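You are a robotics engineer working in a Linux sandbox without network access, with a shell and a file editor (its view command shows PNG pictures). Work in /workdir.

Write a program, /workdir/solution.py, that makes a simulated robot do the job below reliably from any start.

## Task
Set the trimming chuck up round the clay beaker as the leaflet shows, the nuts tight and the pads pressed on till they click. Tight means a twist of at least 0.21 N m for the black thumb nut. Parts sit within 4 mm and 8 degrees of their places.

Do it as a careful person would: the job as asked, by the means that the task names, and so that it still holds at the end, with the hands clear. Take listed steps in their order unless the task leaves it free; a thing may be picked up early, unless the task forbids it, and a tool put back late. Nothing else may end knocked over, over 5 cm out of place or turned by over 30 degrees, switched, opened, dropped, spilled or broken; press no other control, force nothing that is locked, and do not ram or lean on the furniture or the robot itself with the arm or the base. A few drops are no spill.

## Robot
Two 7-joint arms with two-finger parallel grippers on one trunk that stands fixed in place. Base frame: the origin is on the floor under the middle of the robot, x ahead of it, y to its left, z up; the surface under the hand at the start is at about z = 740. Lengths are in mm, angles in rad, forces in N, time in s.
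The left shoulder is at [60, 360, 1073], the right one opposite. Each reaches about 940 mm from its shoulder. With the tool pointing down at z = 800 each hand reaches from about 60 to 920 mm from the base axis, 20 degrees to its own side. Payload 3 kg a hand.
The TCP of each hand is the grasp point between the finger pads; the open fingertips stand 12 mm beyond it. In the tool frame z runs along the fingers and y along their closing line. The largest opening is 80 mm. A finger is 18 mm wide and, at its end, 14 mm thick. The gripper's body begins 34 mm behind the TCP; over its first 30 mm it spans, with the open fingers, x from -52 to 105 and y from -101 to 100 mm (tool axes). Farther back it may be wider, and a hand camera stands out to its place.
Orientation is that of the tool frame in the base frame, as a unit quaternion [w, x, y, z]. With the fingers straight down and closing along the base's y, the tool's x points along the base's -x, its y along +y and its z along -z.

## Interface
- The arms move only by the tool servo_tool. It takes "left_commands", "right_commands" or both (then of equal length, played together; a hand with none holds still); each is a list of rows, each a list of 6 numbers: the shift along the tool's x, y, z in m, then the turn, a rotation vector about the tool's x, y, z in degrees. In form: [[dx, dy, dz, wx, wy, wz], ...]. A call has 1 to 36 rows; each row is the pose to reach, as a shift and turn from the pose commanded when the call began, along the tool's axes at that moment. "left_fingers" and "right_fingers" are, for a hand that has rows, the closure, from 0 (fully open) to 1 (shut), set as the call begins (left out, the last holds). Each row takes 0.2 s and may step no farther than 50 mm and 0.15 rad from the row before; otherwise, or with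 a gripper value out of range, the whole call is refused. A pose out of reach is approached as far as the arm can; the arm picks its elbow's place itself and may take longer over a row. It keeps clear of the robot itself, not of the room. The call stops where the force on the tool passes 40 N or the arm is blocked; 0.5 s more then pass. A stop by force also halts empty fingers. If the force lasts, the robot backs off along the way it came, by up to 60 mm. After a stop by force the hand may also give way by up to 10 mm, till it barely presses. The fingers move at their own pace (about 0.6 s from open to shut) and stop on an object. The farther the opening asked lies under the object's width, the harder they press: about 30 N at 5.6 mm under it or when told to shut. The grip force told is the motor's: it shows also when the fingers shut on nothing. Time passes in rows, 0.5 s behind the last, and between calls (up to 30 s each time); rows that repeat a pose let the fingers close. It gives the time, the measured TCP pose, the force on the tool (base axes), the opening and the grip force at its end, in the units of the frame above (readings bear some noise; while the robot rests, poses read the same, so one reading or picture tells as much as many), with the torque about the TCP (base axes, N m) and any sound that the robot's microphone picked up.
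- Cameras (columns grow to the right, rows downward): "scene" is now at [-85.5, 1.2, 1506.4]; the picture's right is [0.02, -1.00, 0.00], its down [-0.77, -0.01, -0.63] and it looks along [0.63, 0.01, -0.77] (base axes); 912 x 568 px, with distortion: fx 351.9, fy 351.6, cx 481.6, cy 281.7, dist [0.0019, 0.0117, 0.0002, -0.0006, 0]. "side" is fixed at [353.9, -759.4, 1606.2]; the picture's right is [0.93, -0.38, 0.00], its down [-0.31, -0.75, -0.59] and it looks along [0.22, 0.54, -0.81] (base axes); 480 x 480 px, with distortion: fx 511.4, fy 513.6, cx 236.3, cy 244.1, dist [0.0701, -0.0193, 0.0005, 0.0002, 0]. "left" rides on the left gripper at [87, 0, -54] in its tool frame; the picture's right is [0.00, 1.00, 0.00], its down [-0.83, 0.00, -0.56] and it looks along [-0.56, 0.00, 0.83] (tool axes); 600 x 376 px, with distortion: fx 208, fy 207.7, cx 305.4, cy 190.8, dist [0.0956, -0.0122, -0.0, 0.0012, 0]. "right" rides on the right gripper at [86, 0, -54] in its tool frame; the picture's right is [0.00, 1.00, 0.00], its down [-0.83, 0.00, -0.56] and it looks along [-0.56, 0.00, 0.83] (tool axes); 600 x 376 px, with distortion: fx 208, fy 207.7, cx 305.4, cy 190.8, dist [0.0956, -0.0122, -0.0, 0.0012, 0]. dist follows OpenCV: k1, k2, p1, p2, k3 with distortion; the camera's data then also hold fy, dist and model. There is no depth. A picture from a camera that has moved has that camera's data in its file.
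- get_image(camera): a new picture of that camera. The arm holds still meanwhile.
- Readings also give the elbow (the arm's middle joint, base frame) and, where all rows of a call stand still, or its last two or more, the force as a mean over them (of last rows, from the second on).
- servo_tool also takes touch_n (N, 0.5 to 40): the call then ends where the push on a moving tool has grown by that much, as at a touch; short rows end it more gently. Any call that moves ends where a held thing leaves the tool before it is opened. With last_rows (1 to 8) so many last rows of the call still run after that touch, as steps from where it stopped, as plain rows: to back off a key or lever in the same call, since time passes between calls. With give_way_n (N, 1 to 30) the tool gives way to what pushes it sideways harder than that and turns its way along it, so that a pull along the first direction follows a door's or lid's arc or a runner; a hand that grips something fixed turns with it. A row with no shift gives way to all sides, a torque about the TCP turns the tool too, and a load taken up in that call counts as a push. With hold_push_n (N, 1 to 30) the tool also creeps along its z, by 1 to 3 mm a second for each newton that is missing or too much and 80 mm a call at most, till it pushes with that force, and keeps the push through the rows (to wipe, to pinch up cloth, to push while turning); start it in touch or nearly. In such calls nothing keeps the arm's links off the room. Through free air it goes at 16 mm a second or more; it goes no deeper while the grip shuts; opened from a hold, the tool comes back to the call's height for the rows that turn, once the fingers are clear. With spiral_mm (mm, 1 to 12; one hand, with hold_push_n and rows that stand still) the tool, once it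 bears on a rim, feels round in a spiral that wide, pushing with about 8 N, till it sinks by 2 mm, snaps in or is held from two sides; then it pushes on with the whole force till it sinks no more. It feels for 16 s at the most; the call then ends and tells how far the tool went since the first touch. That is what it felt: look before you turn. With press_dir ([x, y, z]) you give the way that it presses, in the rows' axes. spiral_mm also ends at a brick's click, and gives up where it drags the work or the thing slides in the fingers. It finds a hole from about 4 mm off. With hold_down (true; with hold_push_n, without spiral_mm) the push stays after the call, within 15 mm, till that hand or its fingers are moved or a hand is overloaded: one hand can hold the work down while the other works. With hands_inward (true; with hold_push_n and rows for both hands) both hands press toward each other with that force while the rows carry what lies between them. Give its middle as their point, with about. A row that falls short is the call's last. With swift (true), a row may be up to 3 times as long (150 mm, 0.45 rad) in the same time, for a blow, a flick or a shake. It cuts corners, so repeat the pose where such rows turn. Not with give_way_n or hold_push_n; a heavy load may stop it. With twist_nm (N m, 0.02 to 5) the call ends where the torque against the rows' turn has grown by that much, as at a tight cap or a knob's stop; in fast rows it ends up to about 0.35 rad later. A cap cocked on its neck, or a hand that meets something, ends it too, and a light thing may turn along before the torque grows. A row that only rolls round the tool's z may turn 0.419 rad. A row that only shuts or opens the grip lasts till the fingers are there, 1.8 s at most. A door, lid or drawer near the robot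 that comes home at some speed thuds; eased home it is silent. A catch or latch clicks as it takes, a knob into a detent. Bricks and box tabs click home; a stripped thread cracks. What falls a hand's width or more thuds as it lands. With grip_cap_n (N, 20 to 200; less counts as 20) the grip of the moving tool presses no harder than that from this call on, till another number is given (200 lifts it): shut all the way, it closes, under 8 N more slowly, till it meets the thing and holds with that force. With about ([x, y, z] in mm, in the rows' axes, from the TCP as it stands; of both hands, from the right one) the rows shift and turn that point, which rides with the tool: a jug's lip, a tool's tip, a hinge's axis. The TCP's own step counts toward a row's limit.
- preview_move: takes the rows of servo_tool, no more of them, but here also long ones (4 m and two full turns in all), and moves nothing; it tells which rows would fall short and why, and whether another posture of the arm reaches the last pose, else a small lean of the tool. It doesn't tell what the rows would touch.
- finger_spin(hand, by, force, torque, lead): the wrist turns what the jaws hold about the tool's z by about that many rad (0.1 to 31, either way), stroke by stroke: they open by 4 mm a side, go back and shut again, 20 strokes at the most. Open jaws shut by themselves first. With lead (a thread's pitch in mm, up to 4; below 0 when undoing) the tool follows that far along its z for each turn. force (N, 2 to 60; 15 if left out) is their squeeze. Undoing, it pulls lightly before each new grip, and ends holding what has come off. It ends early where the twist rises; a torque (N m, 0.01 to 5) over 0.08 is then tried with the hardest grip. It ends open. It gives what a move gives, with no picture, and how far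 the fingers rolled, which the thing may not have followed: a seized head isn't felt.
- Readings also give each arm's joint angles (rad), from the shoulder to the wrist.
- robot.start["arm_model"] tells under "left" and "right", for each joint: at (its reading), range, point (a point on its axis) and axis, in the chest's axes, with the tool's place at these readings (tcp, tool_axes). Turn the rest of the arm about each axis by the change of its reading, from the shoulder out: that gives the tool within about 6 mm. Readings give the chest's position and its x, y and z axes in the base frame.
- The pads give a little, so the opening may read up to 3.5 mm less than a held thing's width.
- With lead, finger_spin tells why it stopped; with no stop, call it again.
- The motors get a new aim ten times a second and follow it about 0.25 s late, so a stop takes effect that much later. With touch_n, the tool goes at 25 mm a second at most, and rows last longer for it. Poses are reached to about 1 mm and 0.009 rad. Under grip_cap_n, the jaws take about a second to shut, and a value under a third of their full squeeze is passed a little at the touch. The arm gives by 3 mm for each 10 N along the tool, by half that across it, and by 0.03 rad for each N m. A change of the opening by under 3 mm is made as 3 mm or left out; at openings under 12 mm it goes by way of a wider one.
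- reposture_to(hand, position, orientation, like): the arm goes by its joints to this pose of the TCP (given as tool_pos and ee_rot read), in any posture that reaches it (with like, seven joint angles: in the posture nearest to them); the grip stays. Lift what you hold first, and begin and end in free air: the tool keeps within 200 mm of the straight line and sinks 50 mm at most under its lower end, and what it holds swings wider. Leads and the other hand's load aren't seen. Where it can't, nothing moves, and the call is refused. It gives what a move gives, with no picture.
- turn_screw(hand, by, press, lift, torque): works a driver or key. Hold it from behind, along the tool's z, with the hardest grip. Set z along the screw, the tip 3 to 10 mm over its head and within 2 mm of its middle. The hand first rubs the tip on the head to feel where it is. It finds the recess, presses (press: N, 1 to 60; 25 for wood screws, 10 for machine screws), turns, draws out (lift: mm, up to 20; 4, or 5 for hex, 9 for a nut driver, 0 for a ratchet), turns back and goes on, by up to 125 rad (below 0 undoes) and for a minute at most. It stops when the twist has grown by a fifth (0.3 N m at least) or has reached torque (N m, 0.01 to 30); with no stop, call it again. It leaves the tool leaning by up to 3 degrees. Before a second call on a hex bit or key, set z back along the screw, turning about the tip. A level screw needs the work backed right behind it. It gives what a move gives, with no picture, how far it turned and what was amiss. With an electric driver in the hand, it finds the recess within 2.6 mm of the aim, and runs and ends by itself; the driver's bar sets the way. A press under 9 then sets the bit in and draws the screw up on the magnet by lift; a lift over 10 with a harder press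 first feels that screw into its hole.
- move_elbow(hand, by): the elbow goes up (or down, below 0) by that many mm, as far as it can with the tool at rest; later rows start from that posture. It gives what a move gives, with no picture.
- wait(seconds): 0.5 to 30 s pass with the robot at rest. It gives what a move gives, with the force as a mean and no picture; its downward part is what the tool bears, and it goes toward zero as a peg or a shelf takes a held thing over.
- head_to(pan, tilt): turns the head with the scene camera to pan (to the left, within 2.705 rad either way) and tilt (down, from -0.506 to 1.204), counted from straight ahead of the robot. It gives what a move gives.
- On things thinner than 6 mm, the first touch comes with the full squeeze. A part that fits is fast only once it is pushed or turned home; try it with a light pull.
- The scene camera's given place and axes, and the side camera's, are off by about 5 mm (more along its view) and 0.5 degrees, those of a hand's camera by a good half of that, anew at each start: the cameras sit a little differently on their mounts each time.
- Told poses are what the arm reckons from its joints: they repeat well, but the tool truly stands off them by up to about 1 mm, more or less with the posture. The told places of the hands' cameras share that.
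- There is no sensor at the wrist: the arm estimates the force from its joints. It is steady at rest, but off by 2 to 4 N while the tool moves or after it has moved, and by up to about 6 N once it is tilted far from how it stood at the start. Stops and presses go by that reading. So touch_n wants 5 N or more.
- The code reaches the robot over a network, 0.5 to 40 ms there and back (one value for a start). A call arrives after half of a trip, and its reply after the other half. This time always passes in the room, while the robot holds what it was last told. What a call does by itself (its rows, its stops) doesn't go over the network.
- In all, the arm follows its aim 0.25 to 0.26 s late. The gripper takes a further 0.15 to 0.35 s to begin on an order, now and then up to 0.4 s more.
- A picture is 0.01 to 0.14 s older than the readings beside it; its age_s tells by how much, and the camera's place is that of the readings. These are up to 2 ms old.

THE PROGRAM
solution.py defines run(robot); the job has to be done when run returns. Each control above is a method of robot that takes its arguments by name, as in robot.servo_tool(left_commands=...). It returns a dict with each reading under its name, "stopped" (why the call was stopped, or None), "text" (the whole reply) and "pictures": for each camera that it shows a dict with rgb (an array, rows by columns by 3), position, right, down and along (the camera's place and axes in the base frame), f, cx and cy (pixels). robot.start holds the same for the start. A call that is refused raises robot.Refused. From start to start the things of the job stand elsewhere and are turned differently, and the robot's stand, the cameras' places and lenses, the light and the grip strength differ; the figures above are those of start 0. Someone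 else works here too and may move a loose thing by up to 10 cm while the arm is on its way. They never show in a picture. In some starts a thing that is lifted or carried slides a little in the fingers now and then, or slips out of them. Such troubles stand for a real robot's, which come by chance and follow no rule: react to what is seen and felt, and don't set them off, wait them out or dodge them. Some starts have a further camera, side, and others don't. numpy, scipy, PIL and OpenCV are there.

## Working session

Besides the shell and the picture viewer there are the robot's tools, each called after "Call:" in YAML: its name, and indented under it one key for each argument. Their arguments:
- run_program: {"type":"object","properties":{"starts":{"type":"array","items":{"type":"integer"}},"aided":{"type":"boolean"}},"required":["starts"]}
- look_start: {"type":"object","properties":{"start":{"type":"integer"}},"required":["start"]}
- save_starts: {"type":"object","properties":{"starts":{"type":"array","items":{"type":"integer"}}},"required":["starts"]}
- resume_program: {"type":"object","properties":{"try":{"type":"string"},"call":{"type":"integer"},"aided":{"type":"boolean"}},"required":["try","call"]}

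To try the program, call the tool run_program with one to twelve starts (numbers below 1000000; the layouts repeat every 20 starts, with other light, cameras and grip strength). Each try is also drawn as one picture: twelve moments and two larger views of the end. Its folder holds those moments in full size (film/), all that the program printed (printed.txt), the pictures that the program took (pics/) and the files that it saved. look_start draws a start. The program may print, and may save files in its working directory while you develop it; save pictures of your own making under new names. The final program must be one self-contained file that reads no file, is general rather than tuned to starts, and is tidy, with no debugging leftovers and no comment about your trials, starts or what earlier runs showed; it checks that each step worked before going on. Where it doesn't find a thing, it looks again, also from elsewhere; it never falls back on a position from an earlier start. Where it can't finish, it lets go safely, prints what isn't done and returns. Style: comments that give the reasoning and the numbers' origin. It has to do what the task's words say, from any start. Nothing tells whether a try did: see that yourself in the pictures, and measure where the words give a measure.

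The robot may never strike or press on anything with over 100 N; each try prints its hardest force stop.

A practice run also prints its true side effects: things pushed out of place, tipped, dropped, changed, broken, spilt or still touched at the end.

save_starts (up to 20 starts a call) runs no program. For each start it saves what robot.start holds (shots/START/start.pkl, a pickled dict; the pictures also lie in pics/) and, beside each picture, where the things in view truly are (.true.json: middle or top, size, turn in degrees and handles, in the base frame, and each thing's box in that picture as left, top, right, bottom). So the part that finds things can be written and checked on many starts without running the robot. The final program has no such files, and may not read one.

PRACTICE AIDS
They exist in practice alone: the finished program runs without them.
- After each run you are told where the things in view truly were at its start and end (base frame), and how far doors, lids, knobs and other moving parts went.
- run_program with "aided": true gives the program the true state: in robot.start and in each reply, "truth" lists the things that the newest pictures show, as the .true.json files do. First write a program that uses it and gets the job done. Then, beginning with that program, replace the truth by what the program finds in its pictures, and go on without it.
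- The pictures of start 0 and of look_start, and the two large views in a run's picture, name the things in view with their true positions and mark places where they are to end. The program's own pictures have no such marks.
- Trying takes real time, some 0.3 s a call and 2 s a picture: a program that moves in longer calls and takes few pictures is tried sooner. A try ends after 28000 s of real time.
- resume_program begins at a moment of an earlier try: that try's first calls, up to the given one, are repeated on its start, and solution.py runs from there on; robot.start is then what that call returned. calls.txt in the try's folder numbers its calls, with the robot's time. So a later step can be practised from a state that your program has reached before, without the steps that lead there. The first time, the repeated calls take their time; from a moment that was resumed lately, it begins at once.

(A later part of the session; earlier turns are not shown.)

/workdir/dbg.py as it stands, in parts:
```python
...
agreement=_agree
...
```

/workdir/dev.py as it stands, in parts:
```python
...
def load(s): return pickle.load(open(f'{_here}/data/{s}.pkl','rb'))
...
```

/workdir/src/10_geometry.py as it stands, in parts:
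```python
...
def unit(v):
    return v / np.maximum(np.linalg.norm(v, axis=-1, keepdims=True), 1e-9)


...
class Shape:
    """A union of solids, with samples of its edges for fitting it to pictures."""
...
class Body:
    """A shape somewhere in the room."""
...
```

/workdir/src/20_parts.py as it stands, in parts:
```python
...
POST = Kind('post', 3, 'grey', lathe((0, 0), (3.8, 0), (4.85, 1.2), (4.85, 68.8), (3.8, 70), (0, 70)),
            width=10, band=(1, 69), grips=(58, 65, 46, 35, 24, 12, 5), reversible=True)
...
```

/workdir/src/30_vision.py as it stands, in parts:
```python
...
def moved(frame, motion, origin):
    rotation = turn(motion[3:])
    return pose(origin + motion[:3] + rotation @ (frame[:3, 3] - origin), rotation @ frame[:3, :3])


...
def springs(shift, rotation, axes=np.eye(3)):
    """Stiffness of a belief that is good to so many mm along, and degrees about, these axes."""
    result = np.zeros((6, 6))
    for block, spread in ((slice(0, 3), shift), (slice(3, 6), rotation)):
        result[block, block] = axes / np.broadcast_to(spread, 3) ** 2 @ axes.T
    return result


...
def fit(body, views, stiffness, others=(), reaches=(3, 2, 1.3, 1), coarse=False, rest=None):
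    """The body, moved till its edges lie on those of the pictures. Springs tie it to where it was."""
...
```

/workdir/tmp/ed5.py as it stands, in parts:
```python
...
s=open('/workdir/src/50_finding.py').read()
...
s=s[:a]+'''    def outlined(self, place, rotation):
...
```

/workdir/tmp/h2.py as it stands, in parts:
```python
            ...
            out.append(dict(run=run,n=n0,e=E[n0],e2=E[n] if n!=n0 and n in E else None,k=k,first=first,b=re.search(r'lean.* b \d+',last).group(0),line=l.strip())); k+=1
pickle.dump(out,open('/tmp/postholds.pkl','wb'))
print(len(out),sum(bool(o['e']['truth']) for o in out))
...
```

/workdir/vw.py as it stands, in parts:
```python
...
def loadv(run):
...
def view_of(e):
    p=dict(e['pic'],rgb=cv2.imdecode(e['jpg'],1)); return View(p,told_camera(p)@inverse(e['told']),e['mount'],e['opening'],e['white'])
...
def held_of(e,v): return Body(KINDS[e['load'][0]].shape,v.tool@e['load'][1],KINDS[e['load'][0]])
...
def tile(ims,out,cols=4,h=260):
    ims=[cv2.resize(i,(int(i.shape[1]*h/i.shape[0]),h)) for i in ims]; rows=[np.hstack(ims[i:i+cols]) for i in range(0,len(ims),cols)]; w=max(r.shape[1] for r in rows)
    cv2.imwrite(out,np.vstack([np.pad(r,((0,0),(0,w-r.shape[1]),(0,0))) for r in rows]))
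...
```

```bash
cd /workdir && cat > tmp/h3.py <<'E'
from vw import *
O=pickle.load(open('/tmp/postholds.pkl','rb'))
class Ends:
    def __init__(s,solid): s.solid,s.low,s.high,s.distance=solid,solid.low,solid.high,solid.distance
    def edges(s,sp,fa):
        f=s.solid.edges(sp/2,fa); return f[np.abs(f[:,5])<0.9]
ENDS=Shape(Ends(*POST.shape.solids))
def hyp(held,view,shape,swings):
    held=Body(shape,held.frame,held.kind); across=view.tool[:3,1]
    down = unit(across * across[2] - Z)
    stiffness = springs((0.8, 0.5, 1.2), (0.5, 2, 0.5), np.column_stack([np.cross(across, down), across, down]))
    best = fit(held, [view], stiffness)
    starts = [Body(held.shape, moved(held.frame, np.r_[slide * down, swung * across], view.tool[:3, 3]), held.kind)
              for slide in np.arange(0, 13, 2) for swung in swings]
    starts.sort(key=lambda body: -agreement(body, [view], coarse=True, slack=1.5))
    rival = max((fit(body, [view], stiffness, reaches=(2, 1.3, 1)) for body in starts[:6]), key=lambda body: agreement(body, [view]))
    return best,rival
for i,o in enumerate(O):
    if o['k']: continue
    e=o['e']; V=view_of(e); h=held_of(e,V); side=np.cross(V.tool[:3,1],Z)
    def d(b): return f'{(b.frame-h.frame)[:3,3]@side:5.1f} {(b.frame-h.frame)[2,3]:5.1f} a{agreement(b,[V]):.2f}'
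    t=''
    if e['truth']:
        c=min((t for t in e['truth'] if 'post' in t['name']),key=lambda t:np.linalg.norm(h.middle-t['centre']),default=None)
        if c and np.linalg.norm(h.middle-c['centre'])<25: t=f"T {(c['centre']-h.middle)@side:4.1f} {(c['centre']-h.middle)[2]:4.1f} t{c['tilt']}"
    A=hyp(h,V,POST.shape,(-18,-12,-6,0,6,12,18)); B=hyp(h,V,ENDS,range(-18,19,3))
    print(f"{i:3d}",o['run'][:3],o['run'][9:],o['b'][5:],'|',d(A[0]),d(A[1]),'|',d(B[0]),d(B[1]),'|',t)
E
time ./py tmp/h3.py
```

```text
  0 015 17 0 b 0 |  -0.7  -0.1 a0.73  -0.7  -0.1 a0.72 |  -0.6  -0.1 a0.64  -0.6  -0.1 a0.64 | T -0.3 -0.3 t0
  2 015 17 0 b 0 |   0.0   0.1 a0.58   0.0   0.1 a0.59 |   0.2   0.1 a0.60   0.2   0.1 a0.60 | T -0.3 -0.5 t0
  4 015 17 0 b 0 |   0.3  -0.1 a0.60   0.3  -0.1 a0.60 |   0.3  -0.2 a0.50 -13.7   1.4 a0.52 | T  0.9  0.2 t0
  6 015 19 5 b 5 |  -0.3   0.1 a0.63  -0.3   0.1 a0.63 |  -0.2   0.0 a0.49  -0.2   0.0 a0.49 | T  0.0  0.2 t0
  8 015 19 0 b 0 |  -0.3  -0.2 a0.59  -0.3  -0.2 a0.59 |  -0.3  -0.3 a0.59  -0.3  -0.3 a0.59 | T -1.0 -0.8 t0
 10 015 19 0 b 0 |  -0.3  -0.0 a0.52  -0.3  -0.0 a0.52 |  -0.4  -0.0 a0.57 -13.3   1.3 a0.60 | T  0.4 -0.2 t0
 12 015 7 0 b 0 |   0.0   0.3 a0.61   0.0   0.3 a0.61 |   0.0   0.2 a0.59   0.0   0.2 a0.59 | T  0.3  0.0 t0
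 14 015 7 0 b 0 |  -0.0  -0.0 a0.59  -0.0  -0.0 a0.59 |  -0.0   0.0 a0.53  -0.0  -0.0 a0.53 | T -0.1  0.4 t0
 16 015 7 0 b 0 |  -0.4   0.1 a0.68  -0.4   0.1 a0.68 |  -0.3  -0.1 a0.59  -0.3  -0.1 a0.60 | T -0.6  0.2 t0
 18 018 24 0 b 0 |   0.1  -0.0 a0.68   0.1  -0.1 a0.67 |   0.1  -0.1 a0.60   0.1  -0.1 a0.60 | 
 20 018 24 0 b 0 |   0.1  -0.3 a0.54   0.1  -0.3 a0.55 |   0.2  -0.4 a0.51   0.2  -0.4 a0.51 | 
 22 018 24 0 b 0 |  -0.6  -0.5 a0.58  -6.7  -8.0 a0.62 |  -0.5  -0.6 a0.44  -6.8  -8.0 a0.47 | 
 24 018 30 0 b 0 |  -0.4   0.2 a0.68  -0.4   0.2 a0.68 |  -0.3   0.2 a0.61 -12.9   1.3 a0.65 | 
 26 018 30 0 b 0 |  -0.6  -0.1 a0.65  -0.6  -0.1 a0.65 |  -0.6  -0.2 a0.52  -0.6  -0.2 a0.52 | 
 28 018 30 0 b 0 |  -0.1  -0.1 a0.53  -0.1  -0.1 a0.53 |  -0.0  -0.1 a0.56 -13.9   1.5 a0.56 | 
 30 024 40 0 b 0 |   0.4   0.4 a0.46   0.4   0.4 a0.45 |   0.5   0.4 a0.36 -12.5   1.6 a0.44 | 
 32 024 40 0 b 0 |   0.5   0.5 a0.57   0.5   0.5 a0.57 |   0.6   0.4 a0.42  -8.0  -7.4 a0.45 | 
 34 024 40 0 b 0 |   0.7   0.6 a0.74   0.7   0.6 a0.74 |   0.7   0.6 a0.56 -12.7   1.7 a0.50 | 
 36 024 41 5 b 5 |   0.4   0.7 a0.58   0.4   0.7 a0.58 |   0.5   0.6 a0.49  -6.7  -7.8 a0.42 | 
 38 024 41 0 b 0 |   0.5   0.6 a0.57   0.5   0.6 a0.57 |   0.6   0.6 a0.48   0.6   0.6 a0.48 | 
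 40 024 41 0 b 0 |  -0.2   1.0 a0.57  -5.6  -9.1 a0.60 |  -0.1   1.0 a0.47  -5.4  -9.3 a0.47 | 
 42 024 43 0 b 0 |  -0.2   0.6 a0.72  -0.2   0.6 a0.72 |  -0.1   0.5 a0.61 -11.6   1.4 a0.66 | 
 44 024 43 0 b 0 |  -0.1   0.4 a0.52  -0.1   0.4 a0.52 |  -0.0   0.4 a0.53 -14.0   2.2 a0.59 | 
 46 024 43 0 b 0 |  -0.1   0.6 a0.62  -0.1   0.6 a0.62 |  -0.0   0.6 a0.59  -0.0   0.6 a0.59 | 
 48 024 47 0 b 0 |  -0.3   0.1 a0.60  -0.4   0.1 a0.60 |  -0.3  -0.0 a0.53  -0.3  -0.0 a0.53 | 
 50 024 47 0 b 0 |  -0.2  -0.3 a0.63  -0.2  -0.3 a0.63 |  -0.2  -0.3 a0.52  -0.2  -0.3 a0.52 | 
 52 024 47 0 b 0 |  -0.6  -0.5 a0.63  -0.6  -0.5 a0.62 |  -0.5  -0.6 a0.58  -0.5  -0.6 a0.58 | 
 54 024 48 0 b 0 |   0.3   0.1 a0.54   0.3   0.1 a0.54 |   0.3   0.1 a0.46   0.3   0.1 a0.46 | 
 56 024 48 0 b 0 |   0.4   0.1 a0.64   0.5   0.1 a0.64 |   0.5   0.1 a0.46   0.5   0.1 a0.46 | 
 58 024 48 0 b 0 |   0.0  -0.0 a0.54  -6.4  -9.5 a0.54 |   0.1  -0.1 a0.46   0.1  -0.1 a0.46 | 
 69 024 49 0 b 0 |   0.0   0.0 a0.57   0.0   0.0 a0.57 |   0.1  -0.1 a0.45   0.1  -0.1 a0.45 | 
 71 024 49 0 b 0 |  -0.1   0.1 a0.49   5.9   0.7 a0.52 |  -0.2   0.1 a0.42 -14.3   1.7 a0.50 | 
 73 024 49 0 b 0 |   0.1   0.2 a0.57   0.1   0.2 a0.56 |   0.2   0.1 a0.51   0.2   0.1 a0.51 | 
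 75 024 52 0 b 0 |   0.5   0.4 a0.48   0.5   0.4 a0.48 |   0.5   0.4 a0.50   0.5   0.4 a0.50 | 
 77 024 52 0 b 0 |   0.1   0.1 a0.63   0.1   0.1 a0.63 |   0.1   0.1 a0.47   0.1   0.1 a0.48 | 
 79 024 52 0 b 0 |   0.3   0.4 a0.57   0.3   0.4 a0.57 |   0.5   0.3 a0.47   0.5   0.3 a0.46 | 
 81 024 53 0 b 0 |  -0.0  -0.3 a0.49   5.7  -7.7 a0.50 |  -0.1  -0.3 a0.44 -12.0   0.8 a0.49 | 
 83 024 53 0 b 0 |  -0.3  -0.5 a0.46   5.3  -7.8 a0.41 |  -0.4  -0.5 a0.44   5.4  -7.9 a0.40 | 
 85 024 53 0 b 0 |  -0.1  -0.3 a0.57  -0.1  -0.3 a0.57 |  -0.0  -0.3 a0.44  -6.9  -9.3 a0.49 | 
 87 024 54 0 b 0 |  -0.5   0.2 a0.63  -0.5   0.2 a0.64 |  -0.5   0.1 a0.61  -0.5   0.1 a0.61 | 
 89 024 54 0 b 0 |   0.1   0.5 a0.58  -5.6  -9.5 a0.60 |   0.1   0.4 a0.49   0.1   0.4 a0.49 | 
 91 024 54 0 b 0 |  -0.3   0.5 a0.50  -0.3   0.5 a0.51 |  -0.4   0.5 a0.55  -0.3   0.5 a0.55 | 
 93 024 57 0 b 0 |   0.1   0.4 a0.65   0.1   0.4 a0.65 |   0.1   0.4 a0.55   0.1   0.4 a0.56 | 
 95 024 57 0 b 0 |   0.0   0.2 a0.61   0.1   0.2 a0.61 |   0.1   0.2 a0.56   0.1   0.2 a0.56 | 
 97 024 57 0 b 0 |  -0.5   0.1 a0.72  -0.5   0.1 a0.72 |  -0.4  -0.0 a0.63  -0.4  -0.0 a0.63 | 
 99 024 58 0 b 0 |  -0.2  -0.1 a0.54  -0.2  -0.1 a0.54 |  -0.1  -0.2 a0.51  -0.1  -0.2 a0.51 | 
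101 024 58 0 b 0 |   0.2  -0.1 a0.46   5.8  -7.2 a0.48 |   0.2  -0.1 a0.43  -6.8  -8.2 a0.44 | 
103 024 58 0 b 0 |   0.2   0.3 a0.52   0.2   0.3 a0.52 |   0.2   0.3 a0.51 -12.6   1.3 a0.53 | 
105 024 59 5 b 5 |  -0.3  -0.5 a0.56  -0.3  -0.5 a0.56 |  -0.2  -0.6 a0.44  -8.7  -5.5 a0.41 | 
107 024 59 0 b 0 |  -0.3  -0.2 a0.47  -0.3  -0.1 a0.47 |  -0.3  -0.2 a0.59  -0.3  -0.2 a0.59 | 
109 024 59 0 b 0 |  -0.8  -0.4 a0.49 -12.5   0.9 a0.50 |  -0.8  -0.5 a0.42  -0.8  -0.5 a0.42 | 
111 025 103 0 b 0 |  -0.3   0.3 a0.58  -0.3   0.3 a0.58 |  -0.2   0.3 a0.52  -0.2   0.3 a0.54 | T -1.0  0.7 t0
113 025 103 0 b 0 |  -0.3  -0.3 a0.63  -0.3  -0.3 a0.63 |  -0.3  -0.4 a0.52  -0.3  -0.4 a0.53 | T -1.0 -0.5 t0
115 025 103 0 b 0 |  -0.4  -0.0 a0.63  -6.2  -9.4 a0.64 |  -0.3  -0.1 a0.48  -0.3  -0.1 a0.48 | T -0.4  0.4 t1
117 025 108 0 b 0 |   0.1   0.1 a0.74   0.1   0.1 a0.74 |   0.1   0.1 a0.55   0.1   0.1 a0.55 | T -0.9 -0.0 t0
119 025 108 0 b 0 |   0.2   0.3 a0.61   0.2   0.3 a0.61 |   0.3   0.2 a0.50 -13.8   1.4 a0.53 | T -0.3  0.0 t0
121 025 108 0 b 0 |   0.4   0.4 a0.55   0.4   0.4 a0.55 |   0.4   0.4 a0.50   0.4   0.4 a0.50 | T -0.3  0.0 t0
123 026 102 0 b 0 |   0.2   0.2 a0.66   0.2   0.2 a0.67 |   0.2   0.1 a0.55   0.2   0.1 a0.55 | T -0.0  0.1 t0
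125 026 102 0 b 0 |  -0.1  -0.0 a0.68  -0.0  -0.0 a0.68 |   0.1  -0.1 a0.56   0.1  -0.1 a0.56 | T -0.5 -0.1 t0
127 026 102 0 b 0 |   0.0   0.1 a0.60   0.0   0.1 a0.59 |   0.0   0.1 a0.50   0.0   0.1 a0.50 | T  0.8 -0.1 t0
129 026 104 0 b 0 |   0.1   0.1 a0.58   0.1   0.1 a0.59 |   0.2   0.0 a0.51   0.2   0.0 a0.52 | T  0.3  0.2 t0
131 026 104 0 b 0 |   0.3   0.2 a0.66   0.3   0.2 a0.66 |   0.3   0.1 a0.56   0.3   0.1 a0.56 | T  0.4 -0.1 t0
133 026 104 61 b 30 |   0.2   0.2 a0.46 -19.7  -6.3 a0.54 |   0.2   0.2 a0.25 -19.9  -6.2 a0.63 | T -7.6 -5.4 t166
137 026 105 0 b 0 |   0.4   0.2 a0.51   0.4   0.2 a0.51 |   0.4   0.2 a0.43   0.5   0.2 a0.44 | T  1.4  0.2 t0
139 026 105 0 b 0 |   0.1  -0.1 a0.40  17.7  -1.2 a0.44 |   0.0   0.1 a0.38   3.0  -3.8 a0.47 | T -0.5 -0.1 t0
141 026 105 0 b 0 |   0.1   0.4 a0.43   6.2   1.0 a0.52 |  -0.0   0.4 a0.34 -12.5   1.2 a0.50 | T  1.2  0.9 t1
143 026 106 0 b 0 |  -0.2  -0.1 a0.57  -0.3  -0.1 a0.57 |  -0.2  -0.2 a0.48 -14.1   1.4 a0.49 | T -0.5 -0.1 t0
145 026 106 0 b 0 |   0.3   0.0 a0.61   0.3   0.0 a0.61 |   0.4  -0.0 a0.50   0.4  -0.0 a0.50 | T -0.6 -0.4 t0
147 026 106 0 b 0 |  -0.4   0.0 a0.61  -0.4   0.0 a0.60 |  -0.3  -0.1 a0.43 -14.3   1.6 a0.47 | T  0.5  0.4 t0
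149 026 109 60 b 30 |  -0.4   0.2 a0.72   6.9  -4.1 a0.74 |  -0.7   0.2 a0.52   6.8  -4.1 a0.61 | T  1.9 -0.9 t179
151 026 109 0 b 0 |  -0.4  -0.0 a0.61  -0.4   0.0 a0.61 |  -0.3  -0.1 a0.43  -0.3  -0.1 a0.43 | T -1.2  0.2 t0
153 026 110 0 b 0 |  -0.0   0.1 a0.64  -0.0   0.1 a0.64 |   0.1   0.0 a0.55   0.1   0.0 a0.55 | T -0.1  0.3 t0
155 026 110 0 b 0 |  -0.0   0.3 a0.67  -0.0   0.3 a0.67 |   0.0   0.2 a0.56   0.0   0.2 a0.56 | T -0.4  0.0 t0
157 026 110 0 b 0 |  -0.3   0.2 a0.69  -0.3   0.2 a0.69 |  -0.1   0.1 a0.54  -0.1   0.1 a0.54 | T  0.5 -0.3 t0
159 026 115 0 b 0 |  -0.2  -0.1 a0.61  -0.2  -0.1 a0.62 |  -0.1  -0.2 a0.55  -0.1  -0.2 a0.55 | T  0.4  0.3 t0
161 026 115 59 b 35 |   0.7   0.5 a0.61   7.3  -2.1 a0.68 |   1.6  -0.0 a0.42   8.3  -2.1 a0.59 | T  1.0 -0.3 t4
165 026 115 0 b 0 |   0.1   0.1 a0.60   0.1   0.1 a0.60 |   0.2   0.0 a0.57   0.2   0.0 a0.58 | T  0.5 -0.3 t0
167 027 100 0 b 0 |   0.0   0.3 a0.58   0.0   0.3 a0.58 |   0.1   0.2 a0.50   0.0   0.3 a0.50 | T -0.7 -0.5 t0
169 027 100 0 b 0 |  -0.1   0.1 a0.61  -0.1   0.1 a0.61 |  -0.1   0.1 a0.53  -0.1   0.1 a0.53 | T -0.6 -0.1 t0
171 027 100 59 b 30 |  -0.2   0.0 a0.46  -6.4  -3.0 a0.58 |  -0.1   0.0 a0.24   6.5  -0.4 a0.49 | T -0.7 -0.3 t179
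177 027 100 59 b 0 |   1.1   0.7 a0.59   1.1   0.7 a0.58 |   1.4   0.8 a0.52  -9.5  -2.8 a0.58 | T  0.1  0.7 t178
179 027 107 0 b 0 |   0.6   0.6 a0.53   0.6   0.6 a0.53 |   0.6   0.6 a0.47 -13.3   1.7 a0.50 | T  1.2  0.9 t0
181 027 107 0 b 0 |   0.2   0.4 a0.63   0.2   0.4 a0.64 |   0.4   0.3 a0.54   0.4   0.3 a0.53 | T  0.2  0.4 t0
183 027 107 6 b 90 |   0.1  -0.9 a0.60   1.0  -7.5 a0.64 |   0.0  -0.5 a0.36   5.6 -19.5 a0.49 | T -0.4 -1.8 t84
185 027 107 44 b 45 |  -0.1  -0.2 a0.73  -0.1  -0.3 a0.73 |  -0.1  -0.3 a0.55   9.5  -3.6 a0.62 | T -0.9 -0.9 t179
191 027 112 0 b 0 |  -0.2   0.2 a0.62  -0.2   0.2 a0.62 |  -0.1   0.1 a0.55  -0.1   0.1 a0.55 | T -0.7  0.5 t0
193 027 112 0 b 0 |  -0.4  -0.0 a0.68  -0.4  -0.1 a0.68 |  -0.3  -0.1 a0.49  -7.1 -10.0 a0.52 | T -1.1 -0.1 t0
195 027 112 60 b 120 |   0.0   0.4 a0.78   0.0   0.3 a0.71 |   0.1   0.3 a0.42   0.8   0.8 a0.47 | T 22.3  0.0 t90
197 027 112 10 b 80 |   0.2   0.2 a0.50   1.7  -8.0 a0.52 |   0.2   0.3 a0.55   0.2   0.3 a0.55 | T  0.3  0.4 t90
199 027 112 57 b 30 |  -0.4  -0.1 a0.48  -0.3  -1.8 a0.51 |  -1.9  -0.2 a0.46   3.7  -4.1 a0.64 | T -1.7 -1.0 t177
207 027 112 60 b 120 |  -0.1  -0.0 a0.80   0.1  -0.2 a0.82 |  -0.2  -0.2 a0.69  -0.2  -0.2 a0.69 | T -0.8  0.1 t90
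209 027 112 50 b 40 |  -0.4   0.2 a0.73  -0.4   0.2 a0.73 |  -0.4   0.2 a0.59   9.2  -3.4 a0.67 | T -0.1 -0.5 t179
211 027 112 60 b 120 |  -0.0  -0.9 a0.38   0.2  -0.8 a0.80 |  -0.1  -0.8 a0.65  -0.2  -0.8 a0.65 | T -0.5  0.2 t89
213 027 112 23 b 70 |   0.0  -0.4 a0.47  -0.2  -6.5 a0.47 |   0.0  -0.2 a0.39   0.9  -2.6 a0.43 | T -2.5  1.8 t87
215 027 112 19 b 70 |   0.3  -0.6 a0.55   1.1  -6.3 a0.58 |   0.3  -0.2 a0.53   0.6  -3.1 a0.54 | T  0.2  2.4 t91
217 027 112 11 b 80 |  -0.0   0.3 a0.47  -0.0   0.3 a0.48 |   0.0   0.0 a0.30   5.4 -15.7 a0.48 | T -1.2  2.8 t91
219 027 112 11 b 80 |  -0.0   0.3 a0.53  -0.0   0.3 a0.52 |   0.1  -0.1 a0.39   2.8  -8.5 a0.43 | T -1.1  2.5 t91
221 027 112 11 b 80 |   0.0   0.1 a0.53  -0.0   0.1 a0.49 |   0.0  -0.1 a0.38   5.2 -16.2 a0.48 | T -0.8  2.1 t91
223 027 112 54 b 35 |  -1.1  -0.4 a0.68  -1.1  -0.4 a0.68 |  -1.5  -0.4 a0.57   3.5  -3.3 a0.60 | T -0.9 -0.4 t178
225 027 112 60 b 120 |  -0.1   0.3 a0.79  -0.1   0.3 a0.79 |  -0.1   0.2 a0.63  -0.1   0.2 a0.63 | T -0.1  0.0 t90
227 027 112 41 b 50 |   0.3  -0.4 a0.63   0.3  -0.4 a0.63 |   0.5  -0.4 a0.58   3.7  -0.4 a0.58 | T -1.1  0.1 t1
231 027 113 0 b 0 |   0.2   0.0 a0.54 -12.9  -0.8 a0.57 |   0.3  -0.1 a0.47 -14.5   1.5 a0.47 | T  0.2  0.3 t0
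233 027 113 0 b 0 |   0.2  -0.0 a0.55   6.2  -5.6 a0.58 |   0.2   0.0 a0.48 -12.8   1.1 a0.51 | T  0.7 -0.1 t0
235 027 113 30 b 60 |  -0.0   0.6 a0.66  -3.6 -12.7 a0.85 |  -0.0   0.2 a0.75  -0.7  -4.3 a0.75 | T  0.8 -0.3 t90
236 027 114 0 b 0 |  -0.0   0.2 a0.47  -6.4  -9.7 a0.48 |   0.0   0.2 a0.48  -6.5  -9.6 a0.51 | T -0.3  0.3 t0
238 027 114 0 b 0 |   0.2   0.4 a0.59   0.2   0.5 a0.59 |   0.2   0.4 a0.55   0.2   0.4 a0.55 | T -0.3 -0.1 t0
240 027 114 0 b 0 |   0.1   0.0 a0.47   0.1   0.0 a0.48 |   0.1  -0.0 a0.41   5.0  -6.0 a0.41 | T -0.8  0.4 t0
242 027 117 0 b 0 |  -0.0  -0.0 a0.67  -0.0  -0.0 a0.68 |  -0.0  -0.1 a0.59  -0.0  -0.1 a0.60 | T -0.9 -0.5 t0
244 027 117 0 b 0 |  -0.3  -0.1 a0.65  -0.3  -0.1 a0.65 |  -0.1  -0.1 a0.56  -0.1  -0.1 a0.56 | T -0.5 -0.4 t0
246 027 117 0 b 0 |  -0.2   0.0 a0.64  -0.2   0.0 a0.64 |  -0.1  -0.1 a0.49  -0.1  -0.1 a0.49 | T -1.0 -0.2 t0
248 027 119 5 b 5 |   0.3   0.3 a0.52   0.3   0.3 a0.52 |   0.3   0.2 a0.41  -9.8  -5.5 a0.44 | T  0.1 -0.4 t0
250 027 119 0 b 0 |   0.2   0.3 a0.43  12.0  -3.0 a0.53 |   0.1   0.3 a0.34 -13.2   1.4 a0.43 | T  0.4  0.3 t0
253 027 119 9 b 80 |   0.2   0.2 a0.39   0.2   0.2 a0.38 |   0.2   0.2 a0.35   0.2   0.2 a0.35 | T -1.0  2.3 t90
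255 027 119 38 b 50 |  -0.0  -0.2 a0.46 -15.7 -12.0 a0.59 |  -0.1  -0.5 a0.36 -15.9 -11.9 a0.57 | T -1.7 -0.7 t2
real	0m27.289s
user	0m27.144s
sys	0m0.140s
```

```bash
cd /workdir && grep -n "INJECT" runs/027_start107/log.txt | tail -2; cat > tmp/h4.py <<'E'
from vw import *
E=loadv('027_start107'); ns=[n for n in E if 1195<n<1295]; print(ns)
for n in ns: print(n,[(t['centre'],t['tilt']) for t in E[n]['truth'] if 'pad' in t['name']])
tile([view_of(E[n]).rgb[::-1,::-1,::-1] for n in (1227,1231,1248,1290)],'tmp/h1.png',2,450)
E
./py tmp/h4.py
```

```text
1327:1039   INJECT post d81 [ 762.7 -276.4  925.6]
1493:1163    INJECT pad d3 [ 739.9 -109.6  894.8]
[1198, 1201, 1204, 1207, 1212, 1217, 1220, 1224, 1227, 1231, 1234, 1238, 1248, 1256, 1259, 1269, 1272, 1280, 1290, 1293]
1198 [([640.0, -284.0, 765.0], 0)]
1201 [([640.0, -284.0, 765.0], 0)]
1204 [([640.0, -284.0, 765.0], 0)]
1207 [([640.0, -284.0, 765.0], 0)]
1212 [([640.0, -284.0, 765.0], 0)]
1217 [([640.0, -284.0, 765.0], 0)]
1220 [([640.0, -284.0, 765.0], 0)]
1224 [([640.0, -284.0, 765.0], 0)]
1227 [([640.0, -284.0, 765.0], 0)]
1231 [([640.0, -284.0, 765.0], 0)]
1234 [([640.0, -284.0, 765.0], 0)]
1238 [([640.0, -284.0, 765.0], 0)]
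1248 [([758.0, -76.0, 884.0], 2)]
1256 [([570.0, 125.0, 782.0], 1)]
1259 [([570.0, 126.0, 770.0], 1)]
1269 [([571.0, 126.0, 765.0], 0)]
1272 [([571.0, 126.0, 765.0], 0)]
1280 [([571.0, 126.0, 765.0], 0)]
1290 [([756.0, -77.0, 881.0], 1)]
1293 [([757.0, -78.0, 869.0], 0)]
```

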